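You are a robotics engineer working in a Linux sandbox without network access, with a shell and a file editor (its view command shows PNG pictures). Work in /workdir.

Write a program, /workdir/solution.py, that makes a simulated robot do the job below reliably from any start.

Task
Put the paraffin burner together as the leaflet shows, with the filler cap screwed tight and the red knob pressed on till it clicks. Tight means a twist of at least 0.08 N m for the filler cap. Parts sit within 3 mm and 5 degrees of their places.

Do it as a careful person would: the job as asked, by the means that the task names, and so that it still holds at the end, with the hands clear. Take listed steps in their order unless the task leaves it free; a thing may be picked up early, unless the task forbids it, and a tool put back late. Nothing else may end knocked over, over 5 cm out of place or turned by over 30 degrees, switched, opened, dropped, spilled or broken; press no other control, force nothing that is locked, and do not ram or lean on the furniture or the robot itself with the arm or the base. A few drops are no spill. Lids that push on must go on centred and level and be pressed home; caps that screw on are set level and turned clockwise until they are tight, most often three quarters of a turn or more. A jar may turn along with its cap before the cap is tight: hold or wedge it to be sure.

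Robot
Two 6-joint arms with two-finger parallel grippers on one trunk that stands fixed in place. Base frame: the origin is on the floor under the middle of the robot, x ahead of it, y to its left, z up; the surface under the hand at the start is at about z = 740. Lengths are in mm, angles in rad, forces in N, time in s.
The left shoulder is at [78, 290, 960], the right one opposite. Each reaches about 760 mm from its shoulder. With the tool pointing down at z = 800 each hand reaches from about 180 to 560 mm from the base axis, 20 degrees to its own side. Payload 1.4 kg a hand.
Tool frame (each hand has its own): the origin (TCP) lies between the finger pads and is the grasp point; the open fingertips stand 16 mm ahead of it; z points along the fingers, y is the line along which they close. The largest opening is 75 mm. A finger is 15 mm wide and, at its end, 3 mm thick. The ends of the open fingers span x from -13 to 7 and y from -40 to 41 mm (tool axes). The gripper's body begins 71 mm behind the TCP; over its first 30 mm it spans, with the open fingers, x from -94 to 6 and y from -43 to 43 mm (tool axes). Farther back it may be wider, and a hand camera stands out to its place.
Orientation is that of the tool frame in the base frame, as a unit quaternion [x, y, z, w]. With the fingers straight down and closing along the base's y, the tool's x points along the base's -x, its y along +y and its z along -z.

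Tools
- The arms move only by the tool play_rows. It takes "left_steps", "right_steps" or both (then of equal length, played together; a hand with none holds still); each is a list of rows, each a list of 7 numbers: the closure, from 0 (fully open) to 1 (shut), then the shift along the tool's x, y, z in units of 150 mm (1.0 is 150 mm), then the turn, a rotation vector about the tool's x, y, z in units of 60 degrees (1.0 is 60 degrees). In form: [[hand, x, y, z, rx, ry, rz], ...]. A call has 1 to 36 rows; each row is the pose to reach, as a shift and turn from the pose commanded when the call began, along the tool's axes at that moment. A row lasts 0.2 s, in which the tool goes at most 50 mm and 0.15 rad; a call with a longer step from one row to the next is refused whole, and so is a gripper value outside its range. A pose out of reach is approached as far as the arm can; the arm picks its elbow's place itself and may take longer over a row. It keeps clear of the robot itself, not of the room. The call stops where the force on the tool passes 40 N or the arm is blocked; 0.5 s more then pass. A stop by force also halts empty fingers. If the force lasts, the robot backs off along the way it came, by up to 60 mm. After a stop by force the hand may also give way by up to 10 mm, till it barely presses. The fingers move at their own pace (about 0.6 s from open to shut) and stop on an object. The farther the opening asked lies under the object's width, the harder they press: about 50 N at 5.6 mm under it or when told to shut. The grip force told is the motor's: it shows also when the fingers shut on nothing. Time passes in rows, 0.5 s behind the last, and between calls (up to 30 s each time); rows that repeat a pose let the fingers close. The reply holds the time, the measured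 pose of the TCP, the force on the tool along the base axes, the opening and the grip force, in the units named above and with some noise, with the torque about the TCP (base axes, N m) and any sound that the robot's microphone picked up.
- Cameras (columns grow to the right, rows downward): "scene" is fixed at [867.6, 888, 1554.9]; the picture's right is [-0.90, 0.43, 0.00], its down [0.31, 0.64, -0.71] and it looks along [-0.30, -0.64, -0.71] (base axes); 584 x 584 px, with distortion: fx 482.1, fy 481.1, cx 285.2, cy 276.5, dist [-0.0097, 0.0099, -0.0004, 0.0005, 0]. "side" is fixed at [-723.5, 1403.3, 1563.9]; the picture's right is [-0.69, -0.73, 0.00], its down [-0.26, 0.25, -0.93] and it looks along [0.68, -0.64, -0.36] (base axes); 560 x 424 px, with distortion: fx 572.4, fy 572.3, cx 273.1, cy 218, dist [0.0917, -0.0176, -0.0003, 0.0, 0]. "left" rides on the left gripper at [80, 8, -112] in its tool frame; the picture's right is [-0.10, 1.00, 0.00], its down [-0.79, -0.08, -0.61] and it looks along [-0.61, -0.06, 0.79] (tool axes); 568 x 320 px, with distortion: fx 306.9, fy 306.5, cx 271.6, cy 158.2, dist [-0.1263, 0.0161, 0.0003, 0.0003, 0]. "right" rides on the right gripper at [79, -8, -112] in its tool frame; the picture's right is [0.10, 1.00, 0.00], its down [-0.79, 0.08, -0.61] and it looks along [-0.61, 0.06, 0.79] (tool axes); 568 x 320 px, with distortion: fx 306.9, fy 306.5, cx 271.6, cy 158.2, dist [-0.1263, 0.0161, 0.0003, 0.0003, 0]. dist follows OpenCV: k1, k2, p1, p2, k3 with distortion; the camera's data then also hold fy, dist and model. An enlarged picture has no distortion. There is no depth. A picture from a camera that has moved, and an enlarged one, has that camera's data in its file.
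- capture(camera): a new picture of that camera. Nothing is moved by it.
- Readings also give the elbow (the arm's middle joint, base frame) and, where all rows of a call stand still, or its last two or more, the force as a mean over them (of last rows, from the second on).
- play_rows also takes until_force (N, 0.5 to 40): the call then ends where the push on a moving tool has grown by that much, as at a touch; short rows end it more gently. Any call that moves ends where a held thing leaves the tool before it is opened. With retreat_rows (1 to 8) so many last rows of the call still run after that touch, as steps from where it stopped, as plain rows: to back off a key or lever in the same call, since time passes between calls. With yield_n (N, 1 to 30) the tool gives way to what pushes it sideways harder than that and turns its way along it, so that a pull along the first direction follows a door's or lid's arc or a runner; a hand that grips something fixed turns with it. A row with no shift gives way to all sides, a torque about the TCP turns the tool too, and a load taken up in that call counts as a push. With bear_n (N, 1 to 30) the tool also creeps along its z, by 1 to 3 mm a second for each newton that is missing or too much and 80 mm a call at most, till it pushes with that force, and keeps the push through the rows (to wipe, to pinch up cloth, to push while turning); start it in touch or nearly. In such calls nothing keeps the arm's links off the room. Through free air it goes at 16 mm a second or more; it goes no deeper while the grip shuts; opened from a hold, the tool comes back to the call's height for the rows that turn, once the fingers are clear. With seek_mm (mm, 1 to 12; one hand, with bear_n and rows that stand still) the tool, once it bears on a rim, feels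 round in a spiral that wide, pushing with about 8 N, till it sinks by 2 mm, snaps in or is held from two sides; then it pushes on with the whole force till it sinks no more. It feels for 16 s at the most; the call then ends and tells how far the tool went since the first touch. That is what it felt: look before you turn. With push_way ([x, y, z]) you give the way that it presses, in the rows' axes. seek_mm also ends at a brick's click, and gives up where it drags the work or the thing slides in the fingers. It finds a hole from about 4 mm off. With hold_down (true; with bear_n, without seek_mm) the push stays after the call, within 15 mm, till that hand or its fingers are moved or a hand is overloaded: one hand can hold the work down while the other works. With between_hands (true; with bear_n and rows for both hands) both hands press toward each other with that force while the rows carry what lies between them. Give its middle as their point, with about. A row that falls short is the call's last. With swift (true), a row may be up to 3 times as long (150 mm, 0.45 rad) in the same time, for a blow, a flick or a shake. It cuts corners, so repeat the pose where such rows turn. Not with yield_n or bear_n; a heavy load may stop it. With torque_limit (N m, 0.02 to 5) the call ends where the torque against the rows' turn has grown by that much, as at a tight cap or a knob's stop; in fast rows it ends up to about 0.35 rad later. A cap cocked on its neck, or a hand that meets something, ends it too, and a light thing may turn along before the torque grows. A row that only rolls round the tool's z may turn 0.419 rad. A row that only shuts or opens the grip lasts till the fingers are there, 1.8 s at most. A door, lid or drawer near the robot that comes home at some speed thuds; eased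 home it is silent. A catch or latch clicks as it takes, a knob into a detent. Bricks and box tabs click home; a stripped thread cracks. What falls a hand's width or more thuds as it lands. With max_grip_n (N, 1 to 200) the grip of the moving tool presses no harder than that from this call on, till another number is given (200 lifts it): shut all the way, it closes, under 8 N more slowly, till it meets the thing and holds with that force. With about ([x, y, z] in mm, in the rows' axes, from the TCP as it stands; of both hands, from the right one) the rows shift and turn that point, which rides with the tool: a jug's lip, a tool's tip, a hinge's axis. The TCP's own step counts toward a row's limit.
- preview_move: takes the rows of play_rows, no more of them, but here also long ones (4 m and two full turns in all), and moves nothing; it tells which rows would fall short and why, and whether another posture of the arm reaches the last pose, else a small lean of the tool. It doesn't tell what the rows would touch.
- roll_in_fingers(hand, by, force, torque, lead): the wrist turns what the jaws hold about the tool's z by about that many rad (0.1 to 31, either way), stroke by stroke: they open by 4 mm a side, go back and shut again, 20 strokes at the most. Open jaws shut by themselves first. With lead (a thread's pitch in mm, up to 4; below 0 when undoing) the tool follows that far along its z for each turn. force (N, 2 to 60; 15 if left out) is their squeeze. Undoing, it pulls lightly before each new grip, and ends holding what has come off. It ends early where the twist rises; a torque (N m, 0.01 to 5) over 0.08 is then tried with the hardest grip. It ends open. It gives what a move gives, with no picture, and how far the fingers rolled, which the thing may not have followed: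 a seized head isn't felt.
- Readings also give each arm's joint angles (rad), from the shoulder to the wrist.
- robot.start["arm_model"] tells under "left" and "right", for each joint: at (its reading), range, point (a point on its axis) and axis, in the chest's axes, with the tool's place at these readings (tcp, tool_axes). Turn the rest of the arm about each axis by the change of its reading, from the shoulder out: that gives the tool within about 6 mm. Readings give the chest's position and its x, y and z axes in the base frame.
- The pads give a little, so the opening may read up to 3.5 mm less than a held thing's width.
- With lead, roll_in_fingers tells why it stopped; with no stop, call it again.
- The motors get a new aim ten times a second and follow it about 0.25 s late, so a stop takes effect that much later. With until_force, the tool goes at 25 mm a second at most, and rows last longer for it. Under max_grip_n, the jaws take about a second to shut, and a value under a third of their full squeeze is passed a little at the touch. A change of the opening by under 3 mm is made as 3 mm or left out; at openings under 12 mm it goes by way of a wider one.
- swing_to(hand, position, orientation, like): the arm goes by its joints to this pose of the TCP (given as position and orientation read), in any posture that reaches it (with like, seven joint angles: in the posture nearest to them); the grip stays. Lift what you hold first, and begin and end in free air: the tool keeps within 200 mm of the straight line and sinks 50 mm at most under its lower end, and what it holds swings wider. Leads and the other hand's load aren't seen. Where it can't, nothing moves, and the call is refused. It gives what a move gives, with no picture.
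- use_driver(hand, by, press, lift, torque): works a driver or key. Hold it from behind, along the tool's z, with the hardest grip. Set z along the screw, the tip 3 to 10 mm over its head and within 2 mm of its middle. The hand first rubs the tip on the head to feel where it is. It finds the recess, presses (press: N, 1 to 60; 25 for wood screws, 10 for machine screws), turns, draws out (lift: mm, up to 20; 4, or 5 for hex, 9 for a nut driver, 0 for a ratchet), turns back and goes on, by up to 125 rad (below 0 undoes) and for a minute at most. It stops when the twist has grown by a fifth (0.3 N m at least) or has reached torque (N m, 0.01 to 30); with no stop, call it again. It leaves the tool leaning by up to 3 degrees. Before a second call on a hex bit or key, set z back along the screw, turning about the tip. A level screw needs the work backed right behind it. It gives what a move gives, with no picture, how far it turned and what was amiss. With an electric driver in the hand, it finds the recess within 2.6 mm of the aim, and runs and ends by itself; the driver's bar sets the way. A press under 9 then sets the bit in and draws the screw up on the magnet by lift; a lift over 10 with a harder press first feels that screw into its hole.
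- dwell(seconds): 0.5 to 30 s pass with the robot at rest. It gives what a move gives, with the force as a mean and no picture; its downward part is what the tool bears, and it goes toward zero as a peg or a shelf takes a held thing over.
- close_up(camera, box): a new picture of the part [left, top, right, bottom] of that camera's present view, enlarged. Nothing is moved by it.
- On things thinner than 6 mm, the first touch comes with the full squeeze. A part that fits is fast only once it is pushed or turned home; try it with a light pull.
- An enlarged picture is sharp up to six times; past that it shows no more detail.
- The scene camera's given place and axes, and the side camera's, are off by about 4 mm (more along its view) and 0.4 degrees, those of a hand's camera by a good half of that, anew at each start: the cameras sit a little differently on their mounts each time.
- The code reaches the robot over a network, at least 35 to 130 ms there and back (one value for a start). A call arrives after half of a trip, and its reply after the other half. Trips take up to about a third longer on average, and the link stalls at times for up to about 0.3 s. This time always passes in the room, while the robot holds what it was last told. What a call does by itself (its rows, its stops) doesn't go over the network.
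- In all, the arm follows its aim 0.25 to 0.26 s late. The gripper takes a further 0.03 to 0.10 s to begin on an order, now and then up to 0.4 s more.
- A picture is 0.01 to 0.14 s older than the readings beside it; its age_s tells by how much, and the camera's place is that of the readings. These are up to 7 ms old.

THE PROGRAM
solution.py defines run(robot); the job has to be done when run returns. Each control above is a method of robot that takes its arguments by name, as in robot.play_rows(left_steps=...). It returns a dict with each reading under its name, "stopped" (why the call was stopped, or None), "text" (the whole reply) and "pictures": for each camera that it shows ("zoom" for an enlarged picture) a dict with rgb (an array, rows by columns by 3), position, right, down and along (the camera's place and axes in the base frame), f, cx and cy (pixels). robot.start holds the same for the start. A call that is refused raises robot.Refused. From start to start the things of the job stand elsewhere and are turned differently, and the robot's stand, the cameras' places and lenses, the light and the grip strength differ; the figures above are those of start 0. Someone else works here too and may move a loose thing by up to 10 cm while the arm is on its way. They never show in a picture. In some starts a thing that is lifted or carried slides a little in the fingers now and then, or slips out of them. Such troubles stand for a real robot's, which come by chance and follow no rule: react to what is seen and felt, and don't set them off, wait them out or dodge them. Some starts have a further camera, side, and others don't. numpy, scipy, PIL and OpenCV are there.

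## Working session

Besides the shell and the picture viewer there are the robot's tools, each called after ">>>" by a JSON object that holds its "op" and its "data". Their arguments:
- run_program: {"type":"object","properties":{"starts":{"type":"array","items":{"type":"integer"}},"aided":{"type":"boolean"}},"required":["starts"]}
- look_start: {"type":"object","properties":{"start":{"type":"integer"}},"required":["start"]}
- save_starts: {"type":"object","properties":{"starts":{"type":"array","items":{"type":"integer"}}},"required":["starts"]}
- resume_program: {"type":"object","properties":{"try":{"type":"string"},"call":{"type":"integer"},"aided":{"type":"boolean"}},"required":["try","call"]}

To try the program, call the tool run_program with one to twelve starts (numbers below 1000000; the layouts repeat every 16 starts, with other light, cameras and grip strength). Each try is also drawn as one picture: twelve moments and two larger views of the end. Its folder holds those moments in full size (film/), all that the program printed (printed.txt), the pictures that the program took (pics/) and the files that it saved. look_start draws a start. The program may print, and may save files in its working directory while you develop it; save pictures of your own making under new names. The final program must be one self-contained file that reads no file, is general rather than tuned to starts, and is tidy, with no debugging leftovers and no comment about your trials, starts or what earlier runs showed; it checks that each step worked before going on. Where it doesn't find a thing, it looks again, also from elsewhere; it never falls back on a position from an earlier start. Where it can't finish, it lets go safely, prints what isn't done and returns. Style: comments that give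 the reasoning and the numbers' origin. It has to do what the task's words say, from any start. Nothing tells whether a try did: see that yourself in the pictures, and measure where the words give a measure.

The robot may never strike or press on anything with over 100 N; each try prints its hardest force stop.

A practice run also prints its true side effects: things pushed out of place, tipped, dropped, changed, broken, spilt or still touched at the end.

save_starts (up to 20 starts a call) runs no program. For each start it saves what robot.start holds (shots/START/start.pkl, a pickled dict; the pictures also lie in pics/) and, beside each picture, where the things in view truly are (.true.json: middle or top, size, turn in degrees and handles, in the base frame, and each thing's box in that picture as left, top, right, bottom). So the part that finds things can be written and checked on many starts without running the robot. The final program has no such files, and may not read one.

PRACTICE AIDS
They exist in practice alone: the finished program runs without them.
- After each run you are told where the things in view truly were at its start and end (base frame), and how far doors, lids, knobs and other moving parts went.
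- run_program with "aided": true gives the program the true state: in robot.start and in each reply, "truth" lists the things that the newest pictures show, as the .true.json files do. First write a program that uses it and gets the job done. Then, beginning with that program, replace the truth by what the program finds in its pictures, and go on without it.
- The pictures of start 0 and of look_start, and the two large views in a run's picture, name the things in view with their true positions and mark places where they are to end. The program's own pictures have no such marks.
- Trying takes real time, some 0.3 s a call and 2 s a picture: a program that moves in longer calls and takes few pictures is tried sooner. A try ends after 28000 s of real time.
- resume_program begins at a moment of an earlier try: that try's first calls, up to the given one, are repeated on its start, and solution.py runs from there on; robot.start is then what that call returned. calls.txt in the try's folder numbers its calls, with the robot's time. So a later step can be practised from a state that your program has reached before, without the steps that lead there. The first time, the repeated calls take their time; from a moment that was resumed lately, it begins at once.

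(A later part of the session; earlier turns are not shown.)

```bash
cd /workdir && cat src/c_parts.py src/d_cal.py src/e_arm.py
```

```text
# ---------------------------------------------------------------- the burner
# All sizes were measured in enlarged pictures; z counts from each thing's foot.

def around(radius, degrees):
    return radius * np.array([np.cos(np.radians(degrees)), np.sin(np.radians(degrees))])


def tube(bore, radius, height):
    return turned([(0, bore, radius), (height, bore, radius)], [(0, radius), (height - 0.3, radius), (height, bore)])


def button(radius, height, chamfer):
    return turned([(0, 0, radius), (height - chamfer, 0, radius), (height, 0, radius - chamfer)],
                  [(0, radius), (height - chamfer, radius), (height, radius - chamfer)])


def slab(x0, x1, y, z0, z1, degrees=0):
    """The top and upright edges of a block that spans x0 to x1 and -y to y, turned about z."""
    corners = apply(pose(R=yawed(np.radians(degrees))), [(x0, -y, z1), (x1, -y, z1), (x1, y, z1), (x0, y, z1)])
    return Shape(lines=[np.r_[a, b] for a, b in zip(corners, np.roll(corners, 1, 0))]
                 + [np.r_[a, a[:2], z0] for a in corners])


SOCKETS = [around(74.0, a) for a in (60, 180, 300)]
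NECK, SPINDLE = around(62.0, 240), around(62.0, 0)
FINS = (0, 120, 240)
TANK_BODY = turned([(4, 0, 89.4), (44.8, 0, 89.4), (55, 0, 85.9)], [(44.8, 89.4), (55, 85.9)])
WICK_TUBE = turned([(55, 0, 15.1), (94, 0, 15.1), (95, 0, 11.3), (100.9, 0, 11.3), (103, 0, 9.6)],
                   [(55, 15.1), (93.8, 15.1), (100.9, 11.3), (103, 7.6)])
SOCKET = turned([(55, 6.8, 10.9), (77.4, 6.8, 10.9), (78.9, 8.1, 10.9)], [(55, 10.9), (78.9, 10.9), (77.4, 6.8)])
FILLER_NECK = turned([(55, 0, 12), (67.3, 0, 12), (69, 0, 10.3)], [(55, 12), (67.3, 12), (69.1, 8.8)]).at(*NECK)
KNOB_SPINDLE = turned([(55, 0, 8), (61, 0, 8), (61, 0, 3), (72.3, 0, 3)], [(55, 8), (61, 8), (71.8, 3)]).at(*SPINDLE)
TANK = sum((SOCKET.at(*s) for s in SOCKETS), TANK_BODY + WICK_TUBE + FILLER_NECK + KNOB_SPINDLE)

# For a first, rough search: what is round, with the soft edge at the foot.
TANK_ROUGH = TANK_BODY + WICK_TUBE + Shape(circles=(0, 0, 3, 89.4))

KNOB, CAP = button(12.9, 19.0, 2.0), button(15.8, 18.2, 1.5)
WICK = turned([(0, 15.4, 19), (44, 15.4, 19)], [(0, 19), (22, 19), (43.8, 19), (43.8, 15.4)])
COLLAR = turned([(0, 19.5, 29.8), (22, 19.5, 29.8), (22, 19.5, 26.4), (27, 19.5, 26.4), (28, 19.5, 25.4),
                 (28, 19.5, 22.1), (35, 19.5, 22.1), (36, 19.5, 21.1)],
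                [(0, 29.8), (22, 29.8), (22, 26.4), (27, 26.4), (28, 22.1), (35, 22.1), (36.2, 19.5)])
NARROW, WIDE, JACKET = tube(12.5, 14.7, 66.0), tube(23.4, 25.4, 80.4), tube(27.6, 29.8, 80.0)
SPREADER = turned([(0, 0, 9), (2, 0, 11.3), (10, 0, 11.3), (10, 0, 20), (12.1, 0, 20), (13, 0, 19), (13, 0, 7),
                   (26.5, 0, 7), (28, 0, 5.5)], [(10, 20), (12.1, 20), (13, 7), (26.5, 7)])
LEG = turned([(0, 0, 6.4), (125, 0, 6.4), (125, 0, 3.4), (135, 0, 3.4), (138, 0, 1.6)], [(125, 6.4), (125, 3.4), (137.5, 1.6)])
STAND = sum([turned([(0, 3.85, 11.3), (6.3, 3.85, 11.3)], [(6.3, 3.85), (6.3, 11.3)]).at(*s) for s in SOCKETS]
            + [turned([(0, a, b), (5.2, a, b)], [(0, a), (0, b), (5.2, a), (5.2, b)]) for a, b in ((46, 63.8), (84, 93.8))]
            + [slab(36.3, 93.8, 2.65, 5.2, 24.8, a) for a in FINS],
            Shape(solids=[(*around(r, a), 15, 0, 0, 10, 2.65) for a in FINS for r in (39, 52, 65, 78, 91)]))
STAND_RINGS = Shape(STAND.rings[3:], STAND.circles[6:], solids=STAND.solids[3:5])
SLOTS = [np.array([x, 0, 10.0]) for x in (-50, 0, 50)]      # where the legs stand in their holder
HOLDER = (slab(-78, 78, 28, 0, 32) + Shape(lines=slab(-78, 78, 28, 0, 0).lines[:4]) + block((-78, -28, 0), (78, 28, 32))
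          + Shape(rings=[(x, 0, -1, 28, 0, 32) for x in (-50, -25, 0, 25, 50)]))

# The leaflet leans back by 30 degrees on its prop.
PAGE = np.array([(-210, -96, 1), (210, -96, 1), (210, 57, 265), (-210, 57, 265)], float)
LEAFLET = sum((block((-210, -96 + 0.58 * z, 0), (210, 96, z + 15)) for z in range(0, 265, 15)),
              Shape(lines=np.c_[PAGE, np.roll(PAGE, 1, 0)]))
# In the base frame: the plate that the arms stand on, their feet and the pole between them.
TRUNK = block((-85, -432, 805), (165, 432, 860)) + Shape(solids=[(60, 300, 910, 0, 0, 50, 56), (60, -300, 910, 0, 0, 50, 56),
                                                                 (0, 0, 1200, 0, 0, 400, 25)])


# ---------------------------------------------------------------- calibration

class Calibration:
    """What the readings don't know, by least squares over sightings of the tank from the hands.

    Unknowns: for each arm six joint offsets, the camera's seat and the base's seat (six each); the table's z; and
    x, y and turn of the tank for each place where it has stood.
    """
    PLAY = np.radians([0.16, 0.04, 0.04, 0.06, 0.06, 0.06])      # the gears' play, new at every pose
    # The task's figures: 2 to 6 degrees at the hand (mostly the wrist's), 2 mm and 0.2 degrees at the camera.
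    ARM_DOUBT = np.r_[np.radians([0.8] * 3 + [2.5] * 3), [2.5] * 3, np.radians([0.2] * 3), [8] * 3, np.radians([0.5] * 3)]
    SURPRISE = 30.0       # a cost that six degrees of freedom all but never reach by chance

    def __init__(self):
        self.x = np.r_[np.zeros(36), TABLE]
        self.sightings, self.places, self.cost = [], [], 0.0      # places: which one each sighting shows; -1 if false

    @property
    def table(self):
        return self.x[36]

    def tank(self, place=None, x=None):
        x = self.x if x is None else x
        at = 37 + 3 * (max(self.places) if place is None else place)
        return pose(x[[at, at + 1, 36]], yawed(x[at + 2]))

    def count(self, arm):
        return sum(s[0] is arm and place >= 0 for s, place in zip(self.sightings, self.places))

    def linearise(self, sighting, x):
        """The tank's pose by one sighting, how it changes with the arm's unknowns, and the sighting's weight."""
        arm, q, seen, cov = sighting
        own = x[arm.slots]
        base = arm.footing(own)
        tool, points, axes = arm.chain.frames(q + own[:6])
        camera = base @ tool @ moved(arm.given_mount, own[6:12])
        P = camera @ seen

        def carried(F):
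            """P's twist when the frame F that it rides on is moved along its own axes."""
            R = P[:3, :3].T @ F[:3, :3]
            return np.block([[R, np.cross(R.T, -apply(inv(P), F[:3, 3])).T], [np.zeros((3, 3)), R]])
        joints = np.array([carried(base @ pose(p))[:, 3:] @ a for p, a in zip(points, axes)]).T
        play = joints * self.PLAY
        return P, np.c_[joints, carried(camera), carried(base @ pose(arm.chain.base))], \
            np.linalg.inv(play @ play.T + cov / 4 + spread(0.5, 0.03, 0.03))

    def solve(self, places, rounds):
        """Cost and unknowns if the sightings show these places."""
        x = np.r_[self.x[:37], np.zeros(3 * max(places) + 3)]
        expected = np.r_[np.zeros(36), TABLE, np.zeros(len(x) - 37)]
        prior = np.r_[self.ARM_DOUBT, self.ARM_DOUBT, 3.0, np.full(len(x) - 37, 1e6)] ** -2.0
        used = [(sighting, place) for sighting, place in zip(self.sightings, places) if place >= 0]
        for sighting, place in used:
            P = self.linearise(sighting, x)[0]
            x[37 + 3 * place:40 + 3 * place] = P[0, 3], P[1, 3], heading_of(P[:, 0])
        for _ in range(rounds):
            H, g, cost = np.diag(prior), prior * (expected - x), prior @ (expected - x) ** 2
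            for sighting, place in used:
                P, by_arm, W = self.linearise(sighting, x)
                miss, J = twist_between(P, self.tank(place, x)), np.zeros((6, len(x)))
                J[:, sighting[0].slots] = by_arm
                J[:3, [37 + 3 * place, 38 + 3 * place, 36]], J[3:, 39 + 3 * place] = -P[:3, :3].T, -P[2, :3]
                H, g, cost = H + J.T @ W @ J, g + J.T @ W @ miss, cost + miss @ W @ miss
            step = np.linalg.solve(H, g)
            x, cost = x + step, cost - step @ g
        return cost + self.SURPRISE * (0.6 * max(places) + places.count(-1)), x

    def update(self, arm, seen, cov):
        """Take in the tank's pose in the frame of an arm's camera; False if it can't be right."""
        self.sightings.append((arm, arm.q, seen, cov))
        places = self.places + [max(self.places + [0])]
        if self.solve(places, 3)[0] > self.cost + 0.5 * self.SURPRISE:
            # The tank may have been moved before one of the last sightings, or one of them may be false.
            choices = [places]
            for k in range(len(places))[-8:]:
                choices.append(places[:k] + [max(places[:k] + [-1]) + 1] * (len(places) - k))
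                choices.append(places[:k] + [-1] + places[k + 1:])
            places = min((c for c in choices if max(c) >= 0), key=lambda choice: self.solve(choice, 2)[0])
        self.places, (self.cost, self.x) = places, self.solve(places, 4)
        return places[-1] >= 0


# ---------------------------------------------------------------- the arms

# A finger's cross sections (z, far x, near x, thickness) in the tool's frame, as pictures of it show them.
FINGER = np.array([(16, -3, 5, 3), (0, -13, 6, 5), (-20, -27, 6, 13), (-45, -55, 6, 25), (-57, -70, 6, 27)])
OPEN = 75.0
BENT = 0.85       # with the elbow straighter than this (rad) the hand can be 20 mm from where it is read
STIFFNESS = np.array([80.0, 80, 80, 10, 10, 10])      # N m per rad: the joints' give against the force readings


def hand_hulls(width):
    """Corners of the convex pieces of fingers and body, in the tool's frame."""
    sections = np.vstack([FINGER, (-71, -94, 6, 29)])
    hulls = [[(x, side * (width / 2 + y), z) for z, x0, x1, t in sections[k:k + 2] for x in (x0, x1) for y in (0, t)]
             for side in (1, -1) for k in range(len(FINGER))]
    return np.array(hulls + [[(x, y, z) for x in (-94, 6) for y in (-66, 66) for z in (-68, -90)]], float)


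def hand_balls(width):
    """Balls (x, y, z, radius) in the tool's frame that cover fingers, body, wrist and camera."""
    balls = []
    for z in (15, 8, 0, -9, -18, -27, -36, -45, -57):
        x0, x1, t = (np.interp(-z, -FINGER[:, 0], FINGER[:, k]) for k in (1, 2, 3))
        for side in (1, -1):
            balls += [(x, side * (width / 2 + 1), z, 1) for x in np.linspace(x0 + 1, x1 - 1, int((x1 - x0) / 12) + 2)]
            balls += [(x, side * (width / 2 + y * t - 1), z, 1) for x, y in ((x1 - 1, 1), ((x0 + x1) / 2, 0.7))]
    span = max(43, width / 2 + 27) - 8
    balls += [(x, y, -65, 8) for x in np.linspace(-86, -2, 7) for y in np.linspace(-span, span, 7)]
    balls += [(x, y, -88, 14) for x in (-80, -44, -8) for y in (-29, 0, 29)]
    balls += [(-HAND_OFFSET, 0, z, 36) for z in (-110, -140, -170)]
    balls += [(x, 0, -124, 14) for x in (0, 22, 44, 66)] + [(88, y, -121, 19) for y in (-8, 8)]
    return np.array(balls, float)


def zoom_box(lens, camera, points, border):
    """The box, in a camera's own pixels, that holds the points; six times is the most that shows more detail."""
    p = apply(inv(camera), points)
    depth = np.maximum(p[:, 2:], 30)
    xy = np.clip(p[:, :2] / depth, -1.3, 1.3)
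    r2 = (xy ** 2).sum(1, keepdims=True)
    uv = xy * (1 + lens["dist"][0] * r2 + lens["dist"][1] * r2 ** 2) * lens["f"] + [lens["cx"], lens["cy"]]
    size = np.array(lens["rgb"].shape[1::-1], float)
    low = np.clip((uv - border * lens["f"] / depth).min(0), 0, size)
    high = np.clip((uv + border * lens["f"] / depth).max(0), 0, size)
    half = size / 2 * np.clip(((high - low) / size).max(), 1 / 6, 1)
    centre = np.clip((low + high) / 2, half, size - half)
    return np.r_[centre - half, centre + half].tolist()


class Arm:
    """One arm, addressed in calibrated poses of the TCP."""

    def __init__(self, robot, name, calibration):
        self.robot, self.name, self.calibration = robot, name, calibration
        self.chain = Chain(1 if name == "left" else -1)
        self.slots = slice(0, 18) if name == "left" else slice(18, 36)
        self.clicked = False
        self.read(robot.start)
        self.lens = robot.start["pictures"][name]
        self.given_mount = inv(self.chain.tool(self.q)) @ View(self.lens).T
        self.command = self.chain.tool(self.q)    # rows count from the commanded pose, so it is kept track of
        self.in_step, self.stop = False, None
        self.opening = OPEN
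        self.load, self.hold = None, np.eye(4)    # the thing in the fingers and its pose in the tool's frame

    def read(self, reply):
        # The position is given more finely than the joint angles are.
        q = np.delete(reply[self.name + "_joint angles"], 2)
        finer = self.chain.joints(pose(reply[self.name + "_position"], self.chain.tool(q)[:3, :3]))
        self.q = q if finer is None or np.abs(finer - q).max() > 0.005 else finer
        self.width = reply[self.name + "_width"]
        self.force = np.array(reply[self.name + "_contact_force"])
        self.reply, self.clicked = reply, self.clicked or "snap" in reply["text"] or "click" in reply["text"]

    @property
    def offsets(self):
        return self.calibration.x[self.slots][:6]

    @property
    def mount(self):
        return moved(self.given_mount, self.calibration.x[self.slots][6:12])

    def footing(self, own=None):
        """From the frame that the readings are given in to the true one."""
        own = self.calibration.x[self.slots] if own is None else own
        return moved(pose(self.chain.base), own[12:]) @ pose(-self.chain.base)

    @property
    def T(self):
        return self.tool(self.q)

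    @property
    def lag(self):
        return self.chain.joints(self.command) - self.q

    def tool(self, q):
        return self.footing() @ self.chain.tool(q + self.offsets)

    def camera(self, q):
        return self.tool(q) @ self.mount

    def joints(self, T):
        """Joint readings at which the tool truly has the pose T."""
        q = self.chain.joints(inv(self.footing()) @ T)
        if q is None:
            raise Trouble("the %s hand can't reach %s" % (self.name, T[:3, 3].round()))
        return q - self.offsets

    def margin(self, T):
        """Least distance (rad) to a joint's stop or to the stretched elbow; negative out of reach."""
        q = self.chain.joints(inv(self.footing()) @ T)
        if q is None:
            return -1.0
        q = q - self.offsets
        return min((q - LIMITS[:, 0]).min(), (LIMITS[:, 1] - q).min(), (min(q[2], q[2] + self.offsets[2]) - FOREARM_BEND) / 2)

    def bearing(self, point):
        return heading_of(point[:2] - self.chain.base[:2])

    def balls(self, qs, local):
        """For each posture, the balls that ride with the tool and those of forearm and wrist, in the base frame."""
        out, footing = [], self.footing()
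        for q in qs:
            T, (_, _, elbow, wrist, hand, _), _ = self.chain.frames(q + self.offsets)
            links = [elbow, (elbow + wrist) / 2, (elbow + 3 * wrist) / 4, wrist, hand]
            out.append(np.c_[apply(footing, np.vstack([apply(T, local[:, :3]), links])), np.r_[local[:, 3], 60, 60, 55, 50, 45]])
        return np.array(out)

    def body(self, width=None):
        """Balls round the hand and what it carries, in the tool's frame."""
        balls = hand_balls(self.width if width is None else width)
        return np.vstack([balls, self.load.balls(self.hold)]) if self.load else balls

    def bulk(self, q):
        """A few large balls round this arm, for the other one to keep clear of."""
        local = [(0, 0, 0, 45), (-15, 30, -45, 45), (-15, -30, -45, 45), (-60, 25, -70, 50), (-60, -25, -70, 50),
                 (-44, 0, -140, 45), (25, 0, -122, 30), (85, 0, -121, 30)]
        if self.load:
            local.append((*apply(self.hold, self.load.middle), self.load.size))
        balls = self.balls([q], np.array(local, float))[0]
        return np.vstack([balls, np.linspace([*self.chain.base, 60], balls[-5], 4, endpoint=False)])

    def play(self, commands, **options):
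        """Run through commanded poses; tells whether the last one was got to."""
        closure = float(np.clip(1 - self.opening / OPEN, 0, 1))
        for first in range(0, len(commands), 36):
            batch = commands[first:first + 36]
            rows = [[closure] + (twist_between(self.command, T) / np.repeat([150, np.pi / 3], 3)).tolist() for T in batch]
            self.read(self.robot.play_rows(**{self.name + "_steps": rows}, **options))
            self.command = batch[-1]
            self.stop = self.reply["stopped"] or ("out of reach" if "out of reach" in self.reply["text"] else None)
            if self.stop:
                self.command, self.in_step = self.chain.tool(self.q), False
                return False
        return True

    def steps(self, qs, stride, turn=0.12):
        """Straight lines through commanded postures, cut into rows of at most stride mm and turn rad."""
        rows, A = [], self.command
        for B in map(self.chain.tool, qs):
            d, w = B[:3, 3] - A[:3, 3], rotvec(A[:3, :3].T @ B[:3, :3])
            n = int(max(np.linalg.norm(d) / stride, np.linalg.norm(w) / turn)) + 1
            rows += [pose(A[:3, 3] + d * k / n, A[:3, :3] @ rot(w * k / n)) for k in range(1, n + 1)]
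            A = B
        return rows

    def go(self, *poses, stride=12.0, lag=0.0, **options):
        """Go through poses in straight lines; friction leaves the joints behind, which lag can make up for."""
        return self.play(self.steps([self.joints(T) + lag for T in poses], stride), **options)

    def glide(self, T, last=12.0):
        """Go straight to T; the lag that shows on the way is made up for over the last mm."""
        way = self.T[:3, 3] - T[:3, 3]
        if np.linalg.norm(way) > last + 10:
            self.go(pose(unit(way) * last) @ T)
        return self.go(T, stride=6.0, lag=self.lag)

    def settle(self, T, within=0.5, rise=12.0):
        """Bring the tool to T from above, till the foot of its load (or the TCP) reads within so many mm of its place.

        Each joint sticks within 0.004 to 0.008 rad of its command, on the side that it came from. So every joint backs
        off by more than twice that and comes in the same way each time; the lag then repeats and can be cancelled.
        The first approach only learns the lag, so it ends short.
        """
        foot = self.hold[:3, 3] if self.load else np.zeros(3)
        for short in (7, 0, 0, 0, 0):
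            goal = self.joints(raised(T, short))
            aim, down = goal + self.lag, goal - self.joints(raised(T, short + rise))
            back = np.where(np.abs(down) > 0.003, np.sign(down), 1.0) * np.array([0.012, 0, 0, 0.012, 0.022, 0.022])
            way = [aim - down * a - back * b for a, b in ((1, 0), (1.2, 1), (1.2, 1), (1.2, 1), (0.8, 0), (0, 0))]
            stopped = not self.play(self.steps(way, 6.0))
            miss = apply(self.T, foot) - apply(T, foot)
            say('      settle', short, miss, 'e', (self.q - goal) * 1000, 'lag', self.lag * 1000)
            if stopped or not short and np.hypot(*miss[:2]) < within and abs(miss[2]) < 4 * within:
                return

    def yielding(self, force):
        """How far the joints' commands must lie beyond them to press down with this force (N)."""
        T, points, axes = self.chain.frames(self.q)
        return -force * np.cross(axes, T[:3, 3] - points)[:, 2] / 1000 / STIFFNESS

    def sync(self):
        """Name the present pose outright, in free air: after a stop the robot's command isn't known."""
        for _ in range(0 if self.in_step else 4):
            T = self.chain.tool(self.q)
            try:
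                self.read(self.robot.swing_to(hand=self.name, position=T[:3, 3].tolist(), like=np.insert(self.q, 2, 0).tolist(),
                                              orientation=Rotation.from_matrix(T[:3, :3]).as_quat().tolist()))
            except self.robot.Refused:      # right at the limit of how near it may come to itself
                self.go(pose(10 * (UP + unit(T[:3, 3] - self.chain.base))) @ self.T)
            else:
                self.command, self.in_step = T, True
                return

    def fingers(self, opening, **options):
        self.opening = opening
        self.play([self.command] * 3, **options)

    def picture(self, points=None, border=8.0):
        """A view in the calibrated frame, enlarged to these points and border mm around them."""
        if points is None:
            view = View(self.robot.capture(camera=self.name)["pictures"][self.name])
        else:
            box = zoom_box(self.lens, self.camera(self.q), points, border)
            view = View(self.robot.close_up(camera=self.name, box=box)["pictures"]["zoom"])
        q = self.chain.joints(view.T @ inv(self.given_mount))
        self.q = self.q if q is None else q
        view.T, view.arm, view.q = self.camera(self.q), self, self.q
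        return view
```

```bash
cd /workdir && cat src/f_room.py src/g_eyes.py
```

```text
# ---------------------------------------------------------------- the room

PITCHES = np.radians([-25, -12, 0, 10, 20, 28, 36, 44, 52, 60, 68])
SWINGS = np.radians([0, 15, -15, 30, -30, 45, -45, 60, -60, 80, -80])


class Thing:
    """Something to keep clear of. colour is its tint against the table's."""

    def __init__(self, name, shape, colour=(0, 0, 0)):
        self.name, self.shape, self.colour = name, shape, np.array(colour)
        self.T = None         # its pose; None while it is in a hand, on the burner or missing
        self.missing, self.last = True, None      # last: the place to begin the search at

    @property
    def round(self):
        return not len(self.shape.lines)

    def lose(self, place):
        self.T, self.missing, self.last = None, True, place

    def unlike(self, views, T):
        """How far the colour at T is from its own; it seldom passes 1.5 for the thing itself."""
        miss = (tint(views, self.shape, T, TABLE) - self.colour) / ([0.25, 0.06, 0.06] + 0.15 * np.abs(self.colour))
        return float(np.fmin(np.linalg.norm(miss), 5))

    @property
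    def corners(self):
        low, high = self.shape.boxes().min((0, 1)), self.shape.boxes().max((0, 1))
        return block(low, high).boxes()[0]

    @property
    def middle(self):
        return self.corners.mean(0)

    @property
    def size(self):
        return np.linalg.norm(np.ptp(self.corners, axis=0)) / 2

    @property
    def height(self):
        return self.corners[-1, 2]

    def outline(self, T):
        """Points all over its edges."""
        return apply(T, self.shape.samples(np.array([1e3, 0, 1e3]), 15.0)[0])

    def balls(self, T):
        points = self.outline(T)
        return np.c_[points, np.full(len(points), 1.0)]


class Part(Thing):
    """A part of the burner.

    seat: where its foot belongs in the tank's frame; mouth: the height at which it first has to fit closely;
    grip: the point where it is pinched, and the width there.
    """

    def __init__(self, name, shape, colour, seat, mouth, grip, width):
        super().__init__(name, shape, colour)
        self.seat, self.mouth, self.grip, self.width = np.array(seat, float), mouth, np.array(grip, float), width
        self.opening, self.ajar = min(width + 22, OPEN), min(width + 12, OPEN)      # to take it and to let it go
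        self.slot = None      # a leg's place in the holder
        self.placed = self.done = False       # let go of on its seat; checked there
        self.snags = []

    def snag(self, stage, arm, hold, why):
        """Note that a way of taking or of mounting it has failed."""
        self.snags.append((stage, arm, pitch_of(inv(hold))))
        return Trouble(why)

    def wariness(self, stage, arm, hold):
        """A cost that makes other holds, and then the other arm, look better with each failure."""
        return sum(5 if abs(pitch - pitch_of(inv(hold))) < 0.07 else 2 for *way, pitch in self.snags if way == [stage, arm])

    def fills(self, width):
        """Whether the fingers' opening is its own: the pads give by up to 3.5 mm, and the collar is a quarter thinner on top."""
        return max(0.7 * self.width - 3, 1.0) < width < self.width + 3

    def holds(self):
        """The ways to hold it: its poses in the tool's frame. The pot stand is taken by a fin, from either end."""
        return [inv(pinch(self.grip, heading, pitch, self.grip[2] > 25)) for pitch in PITCHES for heading in (0, np.pi)[:2 - self.round]]

    def far_holds(self):
        """For the very end of the reach: fingertips on its top edge, so that the camera under the hand clears the table."""
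        point = self.grip if self.shape in (LEG, STAND) else (self.height - 4) * UP
        return [inv(pinch(point, 0, pitch, False)) for pitch in np.radians(np.arange(46, 80, 2))]


def pinch(point, heading, pitch, deep):
    """The tool's pose with point between the pads: near their tips, or where they are wider if deep."""
    R = tool_axes(heading, pitch)
    return pose(point - R @ ([-2.5, 0, 4.0] if deep else [0, 0, 10.5]), R)


def backed(T, distance):
    """T drawn back, halfway between up and along the fingers: straight up would be out of reach for far things."""
    return pose(distance * unit(UP - T[:3, 2])) @ T


class Room:
    """What stands where, and ways through it."""
    CLEARANCE = 22.0      # on the way: the tool's lag and cut corners take up to half of it
    FRINGE = 110.0        # how far an arm may stick out of the ground that is known to be free of walls

    def __init__(self, arms, things):
        self.arms, self.things = arms, things
        self.floor = TABLE
        self.random = np.random.default_rng(0)
        self.ground = np.vstack([Thing("trunk", TRUNK).corners] + [arm.T[:3, 3] for arm in arms])[:, :2]
        self.ground = np.vstack([self.ground] + [arm.chain.base[:2] + [250, 0] for arm in arms])
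        self.footprints, self.fence = [], ConvexHull(self.ground).equations

    def claim(self, points):
        """Where things stand there is no wall, nor between them and the robot."""
        self.footprints.append(points[:, :2])
        self.fence = ConvexHull(np.vstack([self.ground] + self.footprints)).equations

    @property
    def rim(self):
        """The sides of the ground that is known to be table: all that things have been seen to stand on."""
        return ConvexHull(np.vstack(self.footprints)).equations

    def beyond(self, points):
        return (points[:, :2] @ self.fence[:, :2].T + self.fence[:, 2]).max(1)

    def other(self, arm):
        return self.arms[arm is self.arms[0]]

    def distances(self, points, radii, skip=()):
        """From balls to the unknown room, the table, the robot's trunk and each thing: one row for each of these."""
        rows = [self.FRINGE - self.beyond(points), points[:, 2] - self.floor, TRUNK.distance(points)]
        for thing in self.things:
            if thing.T is not None and thing not in skip:
                local = apply(inv(thing.T), points)
                rows.append(np.linalg.norm(local - thing.middle, axis=1) - thing.size)
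                near = rows[-1] - radii < 40
                rows[-1][near] = thing.shape.distance(local[near])
        return np.array(rows) - radii

    def vacant(self, thing, T, skip=()):
        """Whether a thing could be at T without standing on another's ground."""
        foot = thing.outline(T)[:, :2]
        foot = np.vstack([foot, (foot + foot.mean(0)) / 2])
        points = np.vstack([np.c_[foot, np.full(len(foot), TABLE + z)] for z in (2.5, 20, 90)])
        return self.distances(points, 0, [thing, *skip])[2:].min() > 1.5

    def gaps(self, arm, qs, body, skip=(), alone=False, other_q=None):
        """Clearance of an arm from each obstacle (rows; the other arm's is the last) in each posture (columns)."""
        balls = arm.balls(qs, body)
        points, radii = balls[..., :3].reshape(-1, 3), balls[..., 3].ravel()
        # The robot refuses to bring a hand within 45 mm of the line from its own shoulder to its elbow.
        hand, upper = balls[..., :3] - arm.chain.base, balls[:, -5:-4, :3] - arm.chain.base
        own = np.linalg.norm(hand - upper * np.clip((hand * upper).sum(2, keepdims=True) / UPPER_ARM ** 2, 0, 1), axis=2) - 45
        own[:, -5:] = np.inf
        rows = np.vstack([self.distances(points, radii, skip), own.ravel() - radii])
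        if not alone:
            bulk = self.other(arm).bulk(self.other(arm).q if other_q is None else other_q)
            rows = np.vstack([rows, (cdist(points, bulk[:, :3]) - bulk[:, 3]).min(1) - radii - 20])
        return rows.reshape(len(rows), len(qs), -1).min(2)

    def risk(self, arm, poses, body, skip=()):
        """A cost for poses that come near obstacles or the ends of the reach; infinite if they won't do."""
        margin = min(map(arm.margin, poses))
        if margin < 0.015:
            return np.inf
        qs = [arm.joints(T) for T in poses]
        gaps = self.gaps(arm, qs, body, skip, alone=True).min(1)
        if gaps.min() < 0.5:
            return np.inf
        # The steep terms keep plans so far from these bounds that they still work with the hold as it turns out.
        return ((6 * np.exp(-gaps / 5) + 15 * np.exp(-gaps / 1.5)).sum() + 4 * np.exp(-gaps[0] / 30)
                + 4 * np.exp(-margin / 0.07) + 20 * np.exp(-margin / 0.025) + 8 * max(BENT - qs[0][2], 0))

    def in_sight(self, arm, eye, point, skip=()):
        """Whether nothing, the other arm included, stands between a camera and a point."""
        line = point + unit(eye - point) * np.arange(12, np.linalg.norm(eye - point), 5)[:, None]
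        other = self.other(arm)
        balls = other.balls([other.q], hand_balls(other.width))[0]
        return (self.distances(line, np.zeros(len(line)), skip)[2:].min() > 2
                and (cdist(line, balls[:, :3]) - balls[:, 3]).min() > 8)

    @staticmethod
    def between(a, b):
        """Postures from a to b, about 20 mm apart: no joint is more than 700 mm from the hand."""
        n = int(np.linalg.norm((b - a) * [600, 600, 500, 300, 220, 180]) / 20) + 1
        return a + (b - a) * np.linspace(0, 1, n + 1)[:, None]

    def route(self, arm, goal, body):
        """Postures along a short free way to the goal, through random ones where needed; None if there is none."""
        ends = [arm.T, goal]
        poses = ends + [raised(T, up) for T in ends for up in (30, 60, 110)] + [backed(T, d) for T in ends for d in (40, 90)]
        leans = [(wrap(facing(T) - arm.bearing(T[:3, 3])), pitch_of(T)) for T in ends]
        for u in self.random.uniform(-0.1, 1.1, 250):
            p = (1 - u) * ends[0][:3, 3] + u * goal[:3, 3] + self.random.normal([0, 0, 70], [70, 70, 60])
            swing, pitch = (1 - u) * np.array(leans[0]) + u * np.array(leans[1]) + self.random.normal(0, 0.2, 2)
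            poses.append(pose(p, tool_axes(arm.bearing(p) + swing, pitch)))
        qs = np.array([arm.q, arm.joints(goal)] + [arm.joints(T) for T in poses[2:] if arm.margin(T) > 0.06])
        gaps = self.gaps(arm, qs, body).T[:, :, None]
        keep = (gaps.min((1, 2)) > self.CLEARANCE) | (np.arange(len(qs)) < 2)
        qs, gaps = qs[keep], gaps[keep]
        weighted = qs * [450, 450, 400, 250, 180, 120]
        cost, checked = cdist(weighted, weighted) + 25, set()
        for _ in range(300):
            before = dijkstra(cost, indices=0, return_predecessors=True)[1]
            if before[1] < 0:
                break
            path = [1]
            while path[0]:
                path.insert(0, before[path[0]])
            for i, j in zip(path, path[1:]):
                if (i, j) not in checked:
                    leg = self.between(qs[i], qs[j])
                    # Next to an end that is closer than the clearance, it is enough to be drawing away.
                    ramp = 3.0 * np.arange(len(leg)) - 1
                    need = np.minimum(np.minimum(gaps[i] + ramp, gaps[j] + ramp[::-1]), self.CLEARANCE)
                    if (self.gaps(arm, leg, body) < need).any():
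                        cost[i, j] = cost[j, i] = np.inf
                        break
                    checked.add((i, j))
            else:
                return [q for i, j in zip(path, path[1:]) for q in [*self.between(qs[i], qs[j])[1:], qs[j]]]
        return None


# ---------------------------------------------------------------- looking

def level(T):
    return pose(T[:3, 3], yawed(heading_of(T[:, 0])))


def spins(step, span=np.pi):
    return [pose(R=yawed(a)) for a in np.arange(-int(span / step), int(span / step) + 1) * step]


def make_parts():
    """The parts in the leaflet's order."""
    return [Part("knob", KNOB, (-0.55, 0.88, 0.05), (*SPINDLE, 61), 72.3, (0, 0, 11.5), 25.8),
            Part("filler cap", CAP, (-0.8, -0.05, 0.15), (*NECK, 57), 69, (0, 0, 11), 31.6),
            Part("wick", WICK, (-0.25, 0, 0), (0, 0, 55), 94, (0, 0, 30), 38),
            Part("collar", COLLAR, (-0.72, 0.11, -0.5), (0, 0, 55), 99, (0, 0, 13), 59.6),
            Part("narrow tube", NARROW, (-0.65, 0.06, 0), (0, 0, 95), 103, (0, 0, 48), 29.4),
            Part("wide tube", WIDE, (-0.35, 0, 0.02), (0, 0, 83), 91, (0, 0, 62), 50.8),
            Part("jacket", JACKET, (-1.1, -0.02, 0.09), (0, 0, 77), 163, (0, 0, 62), 59.6),
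            Part("spreader", SPREADER, (-0.55, 0.03, 0.08), (0, 0, 151), 161, (0, 0, 23.5), 14),
            *[Part("leg", LEG, (-0.2, 0, 0), (*socket, 55), 79, (0, 0, 106), 12.8) for socket in SOCKETS],
            Part("pot stand", STAND, (-1.08, -0.03, 0.11), (0, 0, 180), 193, (48, 0, 15), 5.3)]


class Lookout:
    """Both arms with what they know of the table: travelling and looking."""
    # Where each hand looks for things, as heading (outward) and distance from its base; the later laps only if need be.
    LAPS = [{"left": [(-0.6, 400), (0.1, 400), (0.8, 400)], "right": [(-0.65, 400), (-0.1, 400)]},
            {"left": [(1.5, 420), (1.5, 150), (0.7, 200), (-0.2, 200)], "right": [(-0.5, 240), (-0.1, 600), (-0.6, 640)]},
            {"left": [(-0.6, 650), (0.0, 650), (0.6, 620), (2.1, 330)], "right": [(0.1, 300), (-1.0, 450)]}]

    def __init__(self, robot):
        self.robot, self.calibration = robot, Calibration()
        self.arms = [Arm(robot, name, self.calibration) for name in ("left", "right")]
        self.tank, self.leaflet, self.parts = Thing("tank", TANK), Thing("leaflet", LEAFLET), make_parts()
        self.holder = Thing("leg holder", HOLDER, (-0.2, 0.1, -0.13))
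        self.legs = [part for part in self.parts if part.shape is LEG]
        for leg, slot in zip(self.legs, SLOTS):
            leg.slot, leg.missing = slot, False       # they are found with their holder
        self.room = Room(self.arms, [self.tank, self.leaflet, self.holder] + self.parts)
        self.album = []       # wide views of the table, for a search

    def look(self, arm, points=None, border=8.0, bare=False):
        """A view from a hand, with both hands masked and all things known to hide what is behind them."""
        view = arm.picture(points, border)
        for box in TRUNK.boxes():
            view.mask(box)
        for each in self.arms:
            for hull in hand_hulls(each.width):
                view.mask(apply(each.T, hull), 2.0 if each is arm else 3.0)
            if each.load:
                view.hiders[each.load] = each.T @ each.hold
        view.hiders.update({thing: thing.T for thing in self.room.things if thing.T is not None and not bare})
        return view

    def park(self, arm, room_left=lambda q: 99):
        """Out of the way, high by its own shoulder: ahead of it, or as far to its side as leaves the other arm room."""
        headings = arm.chain.side * np.array([0.1, 0.5, 0.9, 1.3])
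        places = [pose(arm.chain.base + yawed(h) @ [out, 0, up], tool_axes(h, pitch))
                  for h in headings for out, up, pitch in ((235, 65, 0.15), (215, 130, 0.4))]
        places = [T for T in places if self.room.gaps(arm, [arm.joints(T)], arm.body()).min() > self.room.CLEARANCE]
        places.sort(key=lambda T: -min(room_left(arm.joints(T)), 70))
        return any(self.travel(arm, T, polite=False) for T in places[:3])

    def travel(self, arm, goal, opening=None, polite=True):
        """Go to a pose by a free way; the other arm makes room if need be. False if there is no way."""
        if arm.margin(goal) < 0.01:
            return False
        other, q = self.room.other(arm), arm.joints(goal)
        body = arm.body() if opening is None else np.vstack([arm.body(), arm.body(opening)])

        def room_left(other_q):
            return self.room.gaps(arm, [q], body, other_q=other_q)[-1, 0]
        for last_try in (not polite or bool(other.load), True):
            arm.sync()
            way = self.room.route(arm, goal, body) if room_left(other.q) > (10 if last_try else 40) else None
            if way:
                arm.opening = arm.opening if opening is None else opening
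                if arm.play(arm.steps(way, 30.0)):
                    return True
                if arm.stop != "out of reach":
                    raise Trouble("the %s arm was stopped on its way: %s" % (arm.name, arm.stop))
            if last_try:
                return False
            self.park(other, room_left)

    def face(self, arm, point, swing, pitch, distance, skip=()):
        """Bring a hand's camera to see a point, as nearly as can be at this swing, pitch and distance."""
        choices = np.stack(np.meshgrid(np.arange(-6, 7) * 0.2, np.arange(-2, 8) * 0.15, np.arange(150, 700, 35)), -1).reshape(-1, 3)
        cost = np.linalg.norm((choices - [swing, pitch, distance]) / [0.5, 0.3, 90], axis=1)
        body, lens, tries = arm.body(), arm.mount[:3, 3], 0
        for s, p, d in choices[np.argsort(cost)]:
            R = tool_axes(arm.bearing(point) + s, p)
            # 24 degrees off the tool's axis is the middle of what the fingers leave free.
            T = pose(point - R @ (lens + d * np.array([-np.sin(0.42), 0, np.cos(0.42)])), R)
            if (arm.margin(T) > 0.08 and arm.joints(T)[2] > BENT and self.room.gaps(arm, [arm.joints(T)], body).min() > 30
                    and self.room.in_sight(arm, apply(T, lens), point, skip)):
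                tries += 1
                if self.travel(arm, T, None if arm.load else OPEN, polite=False):
                    return True
                if tries > 4:
                    break
        return False

    def face_table(self, arm, heading, distance):
        point = np.r_[arm.chain.base[:2] + distance * yawed(heading * arm.chain.side)[:2, 0], TABLE + 20]
        return self.face(arm, point, 0, 0.15, 450, self.room.things)

    def spot_tank(self, arm, centre, reach):
        """Seek the tank within reach mm of centre, with no trust in the calibration; a view of it and its fit there.

        Its creases are faint and the pot stand's rings look much like them, so its green outline is sought first.
        """
        heights = [pose(z * UP) for z in (-40, -20, 0, 20, 40)]
        found = sweep([self.look(arm, bare=True).green()], TANK_ROUGH, np.r_[centre[:2], TABLE], reach, 3.0, heights)
        for _, T in best_apart(found, 120, 2):
            view = self.look(arm, apply(T, Thing("", TANK).corners), 25, bare=True)
            green, away = view.green(), T[:3, 3] - view.T[:3, 3]
            variants = [pose(s * away, rot(w)) for s in (-0.1, 0, 0.1) for w in lattice([0.09, 0.09, 0], 0.05)]
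            T = locate([green], TANK_ROUGH, pose(T[:3, 3]), 24, spread(20, 4, 0.01), variants, 3.0, 4).T
            tilts = [pose(55 * UP, rot(w)) @ pose(-55 * UP) for w in lattice([0.05, 0.05, 0], 0.05)]
            fit = locate([view], self.tank.shape, T, 6, spread(20, 4, 10), [a @ b for a in tilts for b in spins(0.07)], 3.0, 4)
            note("spot tank", [view], [(TANK, fit.T)], fit.support, fit.count)
            if fit.support > 0.35 and fit.count > 150:
                return view, fit
        return None, None

    def sight_tank(self, arm):
        """Measure the tank from where a hand is, for the calibration; also where it has been moved to."""
        known, fit = self.tank.T is not None, None
        if known and self.calibration.count(arm):
            view = self.look(arm, self.tank.outline(self.tank.T), 30)
            view.hiders.pop(self.tank)
            fit = locate([view], self.tank.shape, self.tank.T, 27, spread(30, 5, 10), spins(0.05, 0.06), 3.0)
            note("cal", [view], [(TANK, fit.T)], fit.support, fit.count)
        if not (fit and fit.support > 0.35 and fit.count > 150):
            view, fit = self.spot_tank(arm, *((self.tank.T[:3, 3], 220) if known else (arm.T[:3, 3], 650)))
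        if fit:
            # The sockets look the same from three sides; only neck and spindle tell these apart.
            fit = max((refine([view], self.tank.shape, fit.T @ V, fit.T @ V, spread(20, 4, 10)) for V in spins(2 * np.pi / 3)),
                      key=lambda each: (each.support - 0.3) * each.count)
        if not (fit and self.calibration.update(arm, inv(view.T) @ fit.T, fit.cov)):
            return False
        self.tank.T, self.tank.missing = self.calibration.tank(), False
        DBG.setdefault('sightings', []).append((arm.name, arm.q, arm.given_mount, inv(view.T) @ fit.T, fit.cov))
        self.room.claim(self.tank.outline(self.tank.T))
        say("tank", self.tank.T[:3, 3], heading_of(self.tank.T[:, 0]), self.calibration.places, self.calibration.cost)
        return True

    def calibrate(self):
        """Each hand sees the tank from several sides; that gives its joints' offsets."""
        self.room.floor = TABLE + 150     # over the legs, the tallest parts, for as long as nothing is known
        if not any(self.sight_tank(arm) for arm in self.arms):
            places = [(arm, place) for lap in self.LAPS for arm in self.arms for place in lap[arm.name]]
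            if not any(self.face_table(arm, *place) and self.sight_tank(arm) for arm, place in places):
                raise Trouble("the tank is nowhere to be seen")
        for arm in self.arms:
            for view in ((0, 0.3, 290), (0.8, 0.2, 290), (0, 0.75, 380), (-0.8, 0.2, 290), (0, -0.1, 260)):
                if self.face(arm, apply(self.tank.T, [0, 0, 60]), *view, [self.tank]) and self.sight_tank(arm):
                    self.album.append(self.look(arm))
            self.park(arm)

    def measure(self, arm, thing, T, reach, turn=0.06):
        """A thing's pose within reach mm and turn rad of T, from an enlarged picture; None if it doesn't show there."""
        inside = [leg for leg in self.legs if thing is self.holder and leg.slot is not None]
        whole = Thing(thing.name, sum((LEG.at(*leg.slot) for leg in inside), thing.shape))
        view = self.look(arm, whole.outline(T), reach + 4)
        for each in [thing] + inside:
            view.hiders.pop(each, None)
        grain, eye = np.clip(reach / 15, 0.8, 1.5), apply(inv(T), view.T[:3, 3])
        variants = [pose(eye * nearer) @ V for nearer in (-0.025, 0, 0.025) for V in spins(grain / 50, 0 if thing.round else turn)]
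        if 0 < len(inside) < 3:
            variants += [V @ pose(R=yawed(np.pi)) for V in variants]
        cov = spread([reach, reach, 3.0], 1.0 if thing.shape is LEG else 0.3, 0.01 if thing.round else 20)
        fit = locate([view], whole.shape, T, [reach, reach, 0], cov, variants, grain, 5)
        unlike = thing.unlike([view], fit.T)
        note("see " + thing.name, [view], [(whole.shape, fit.T)], fit.support, fit.count, unlike, fit.T[:3, 3] - T[:3, 3], reach)
        if fit.support < 0.32 or fit.count < 40:      # 0.4 to 0.8 of a thing's edges show; chance gives up to 0.25
            return None
        return fit.T if thing.shape is LEG else level(fit.T)

    def found(self, thing, T):
        thing.T, thing.missing = raised(T, self.calibration.table - T[2, 3]), False
        self.room.claim(thing.outline(T))
        for leg in self.legs:
            if thing is self.holder and leg.slot is not None:
                leg.T = thing.T @ pose(leg.slot)

    def brush_up(self):
        """Bring the album up to date with the calibration and with what is known to stand in front of what."""
        for view in self.album:
            view.T, view.cache = view.arm.camera(view.q), {}
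            view.hiders.update({thing: thing.T for thing in self.room.things if thing.T is not None})
            if self.leaflet.T is not None:
                view.mask(apply(self.leaflet.T, PAGE), 3.0)

    def find_leaflet(self):
        """It faces the robot from behind the tank; it is only sought so as not to be knocked over."""
        centre = self.tank.T[:3, 3]
        variants = [pose(R=yawed(heading_of(centre) - np.pi / 2)) @ V for V in spins(0.08, 0.9)]
        found = [guess for guess in best_apart(sweep(self.album, LEAFLET, centre, 500, 8.0, variants), 100, 20)
                 if self.room.vacant(self.leaflet, guess[1])]
        fits = [(score, refine(self.album, LEAFLET, T, T, spread([15, 15, 1], 0.1, 4), (12, 8, 5, 3, 2), 6.0)) for score, T in found[:4]]
        score, fit = max(fits, key=lambda pair: pair[0] + pair[1].support, default=(0, Fit(None)))
        say("leaflet", [(round(s, 2), round(f.support, 2), f.T[:2, 3].round()) for s, f in fits])
        if score + fit.support > 0.5:
            self.leaflet.T, self.leaflet.missing = level(fit.T), False
            note("leaflet", sorted(self.album, key=lambda v: -len(v.edges(LEAFLET, fit.T, 6.0)[0]))[:2], [(LEAFLET, fit.T)])

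    def find(self, thing, centre, reach):
        """Seek a standing thing in the album, by its edges and its colour; make sure of it from close by."""
        shape, grain, variants = {STAND: (STAND_RINGS, 4.0, spins(1, 0)), HOLDER: (HOLDER, 5.0, spins(0.2, 1.5))}.get(
            thing.shape, (thing.shape, 3.0, spins(1, 0)))
        found = sweep(self.album, shape, np.r_[centre[:2], self.calibration.table], reach, grain, variants)
        found = [(score - 0.06 * thing.unlike(self.album, T), T) for score, T in best_apart(found, 8 * grain, 100)
                 if self.room.vacant(thing, T)]
        for score, T in best_apart(found, 30, 4):
            point = apply(T, thing.middle)
            arms = sorted(self.arms, key=lambda arm: np.linalg.norm(point - arm.chain.base) + 1000 * bool(arm.load))
            say("guess", thing.name, score, T[:2, 3])
            for arm in arms:
                if self.face(arm, point, 0, 0.3, 300 + thing.size):
                    T = self.measure(arm, thing, T, 30, 0.3 if thing is self.holder else np.pi / 3)
                    if T is not None and self.room.vacant(thing, T):
                        return self.found(thing, T)
                    break

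    def search(self):
        """Find all that is missing: round where it last was, then all over the table."""
        order = sorted([self.holder] + self.parts, key=lambda thing: -thing.size)     # small ones may pass for bits of large ones
        self.room.floor = self.calibration.table + 150
        for thing in order:
            if thing.missing and thing.last is not None:
                for arm in self.arms:
                    for swing in (-0.6, 0, 0.6) if np.linalg.norm(thing.last - arm.chain.base) < 850 else ():
                        if self.face(arm, thing.last, swing, 0.2, 420, self.room.things):
                            self.album.append(self.look(arm))
                    self.park(arm)
                self.brush_up()
                self.find(thing, thing.last, 170)
        for lap in self.LAPS:
            if any(thing.missing for thing in order):
                for arm in self.arms:
                    self.album += [self.look(arm) for place in lap[arm.name] if self.face_table(arm, *place)]
                    self.park(arm)
                if self.leaflet.missing:
                    self.brush_up()
                    self.find_leaflet()
                for thing in order:
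                    if thing.missing:
                        self.brush_up()
                        self.find(thing, [350, 150], 750)
        self.room.floor, self.album = self.calibration.table, []
```

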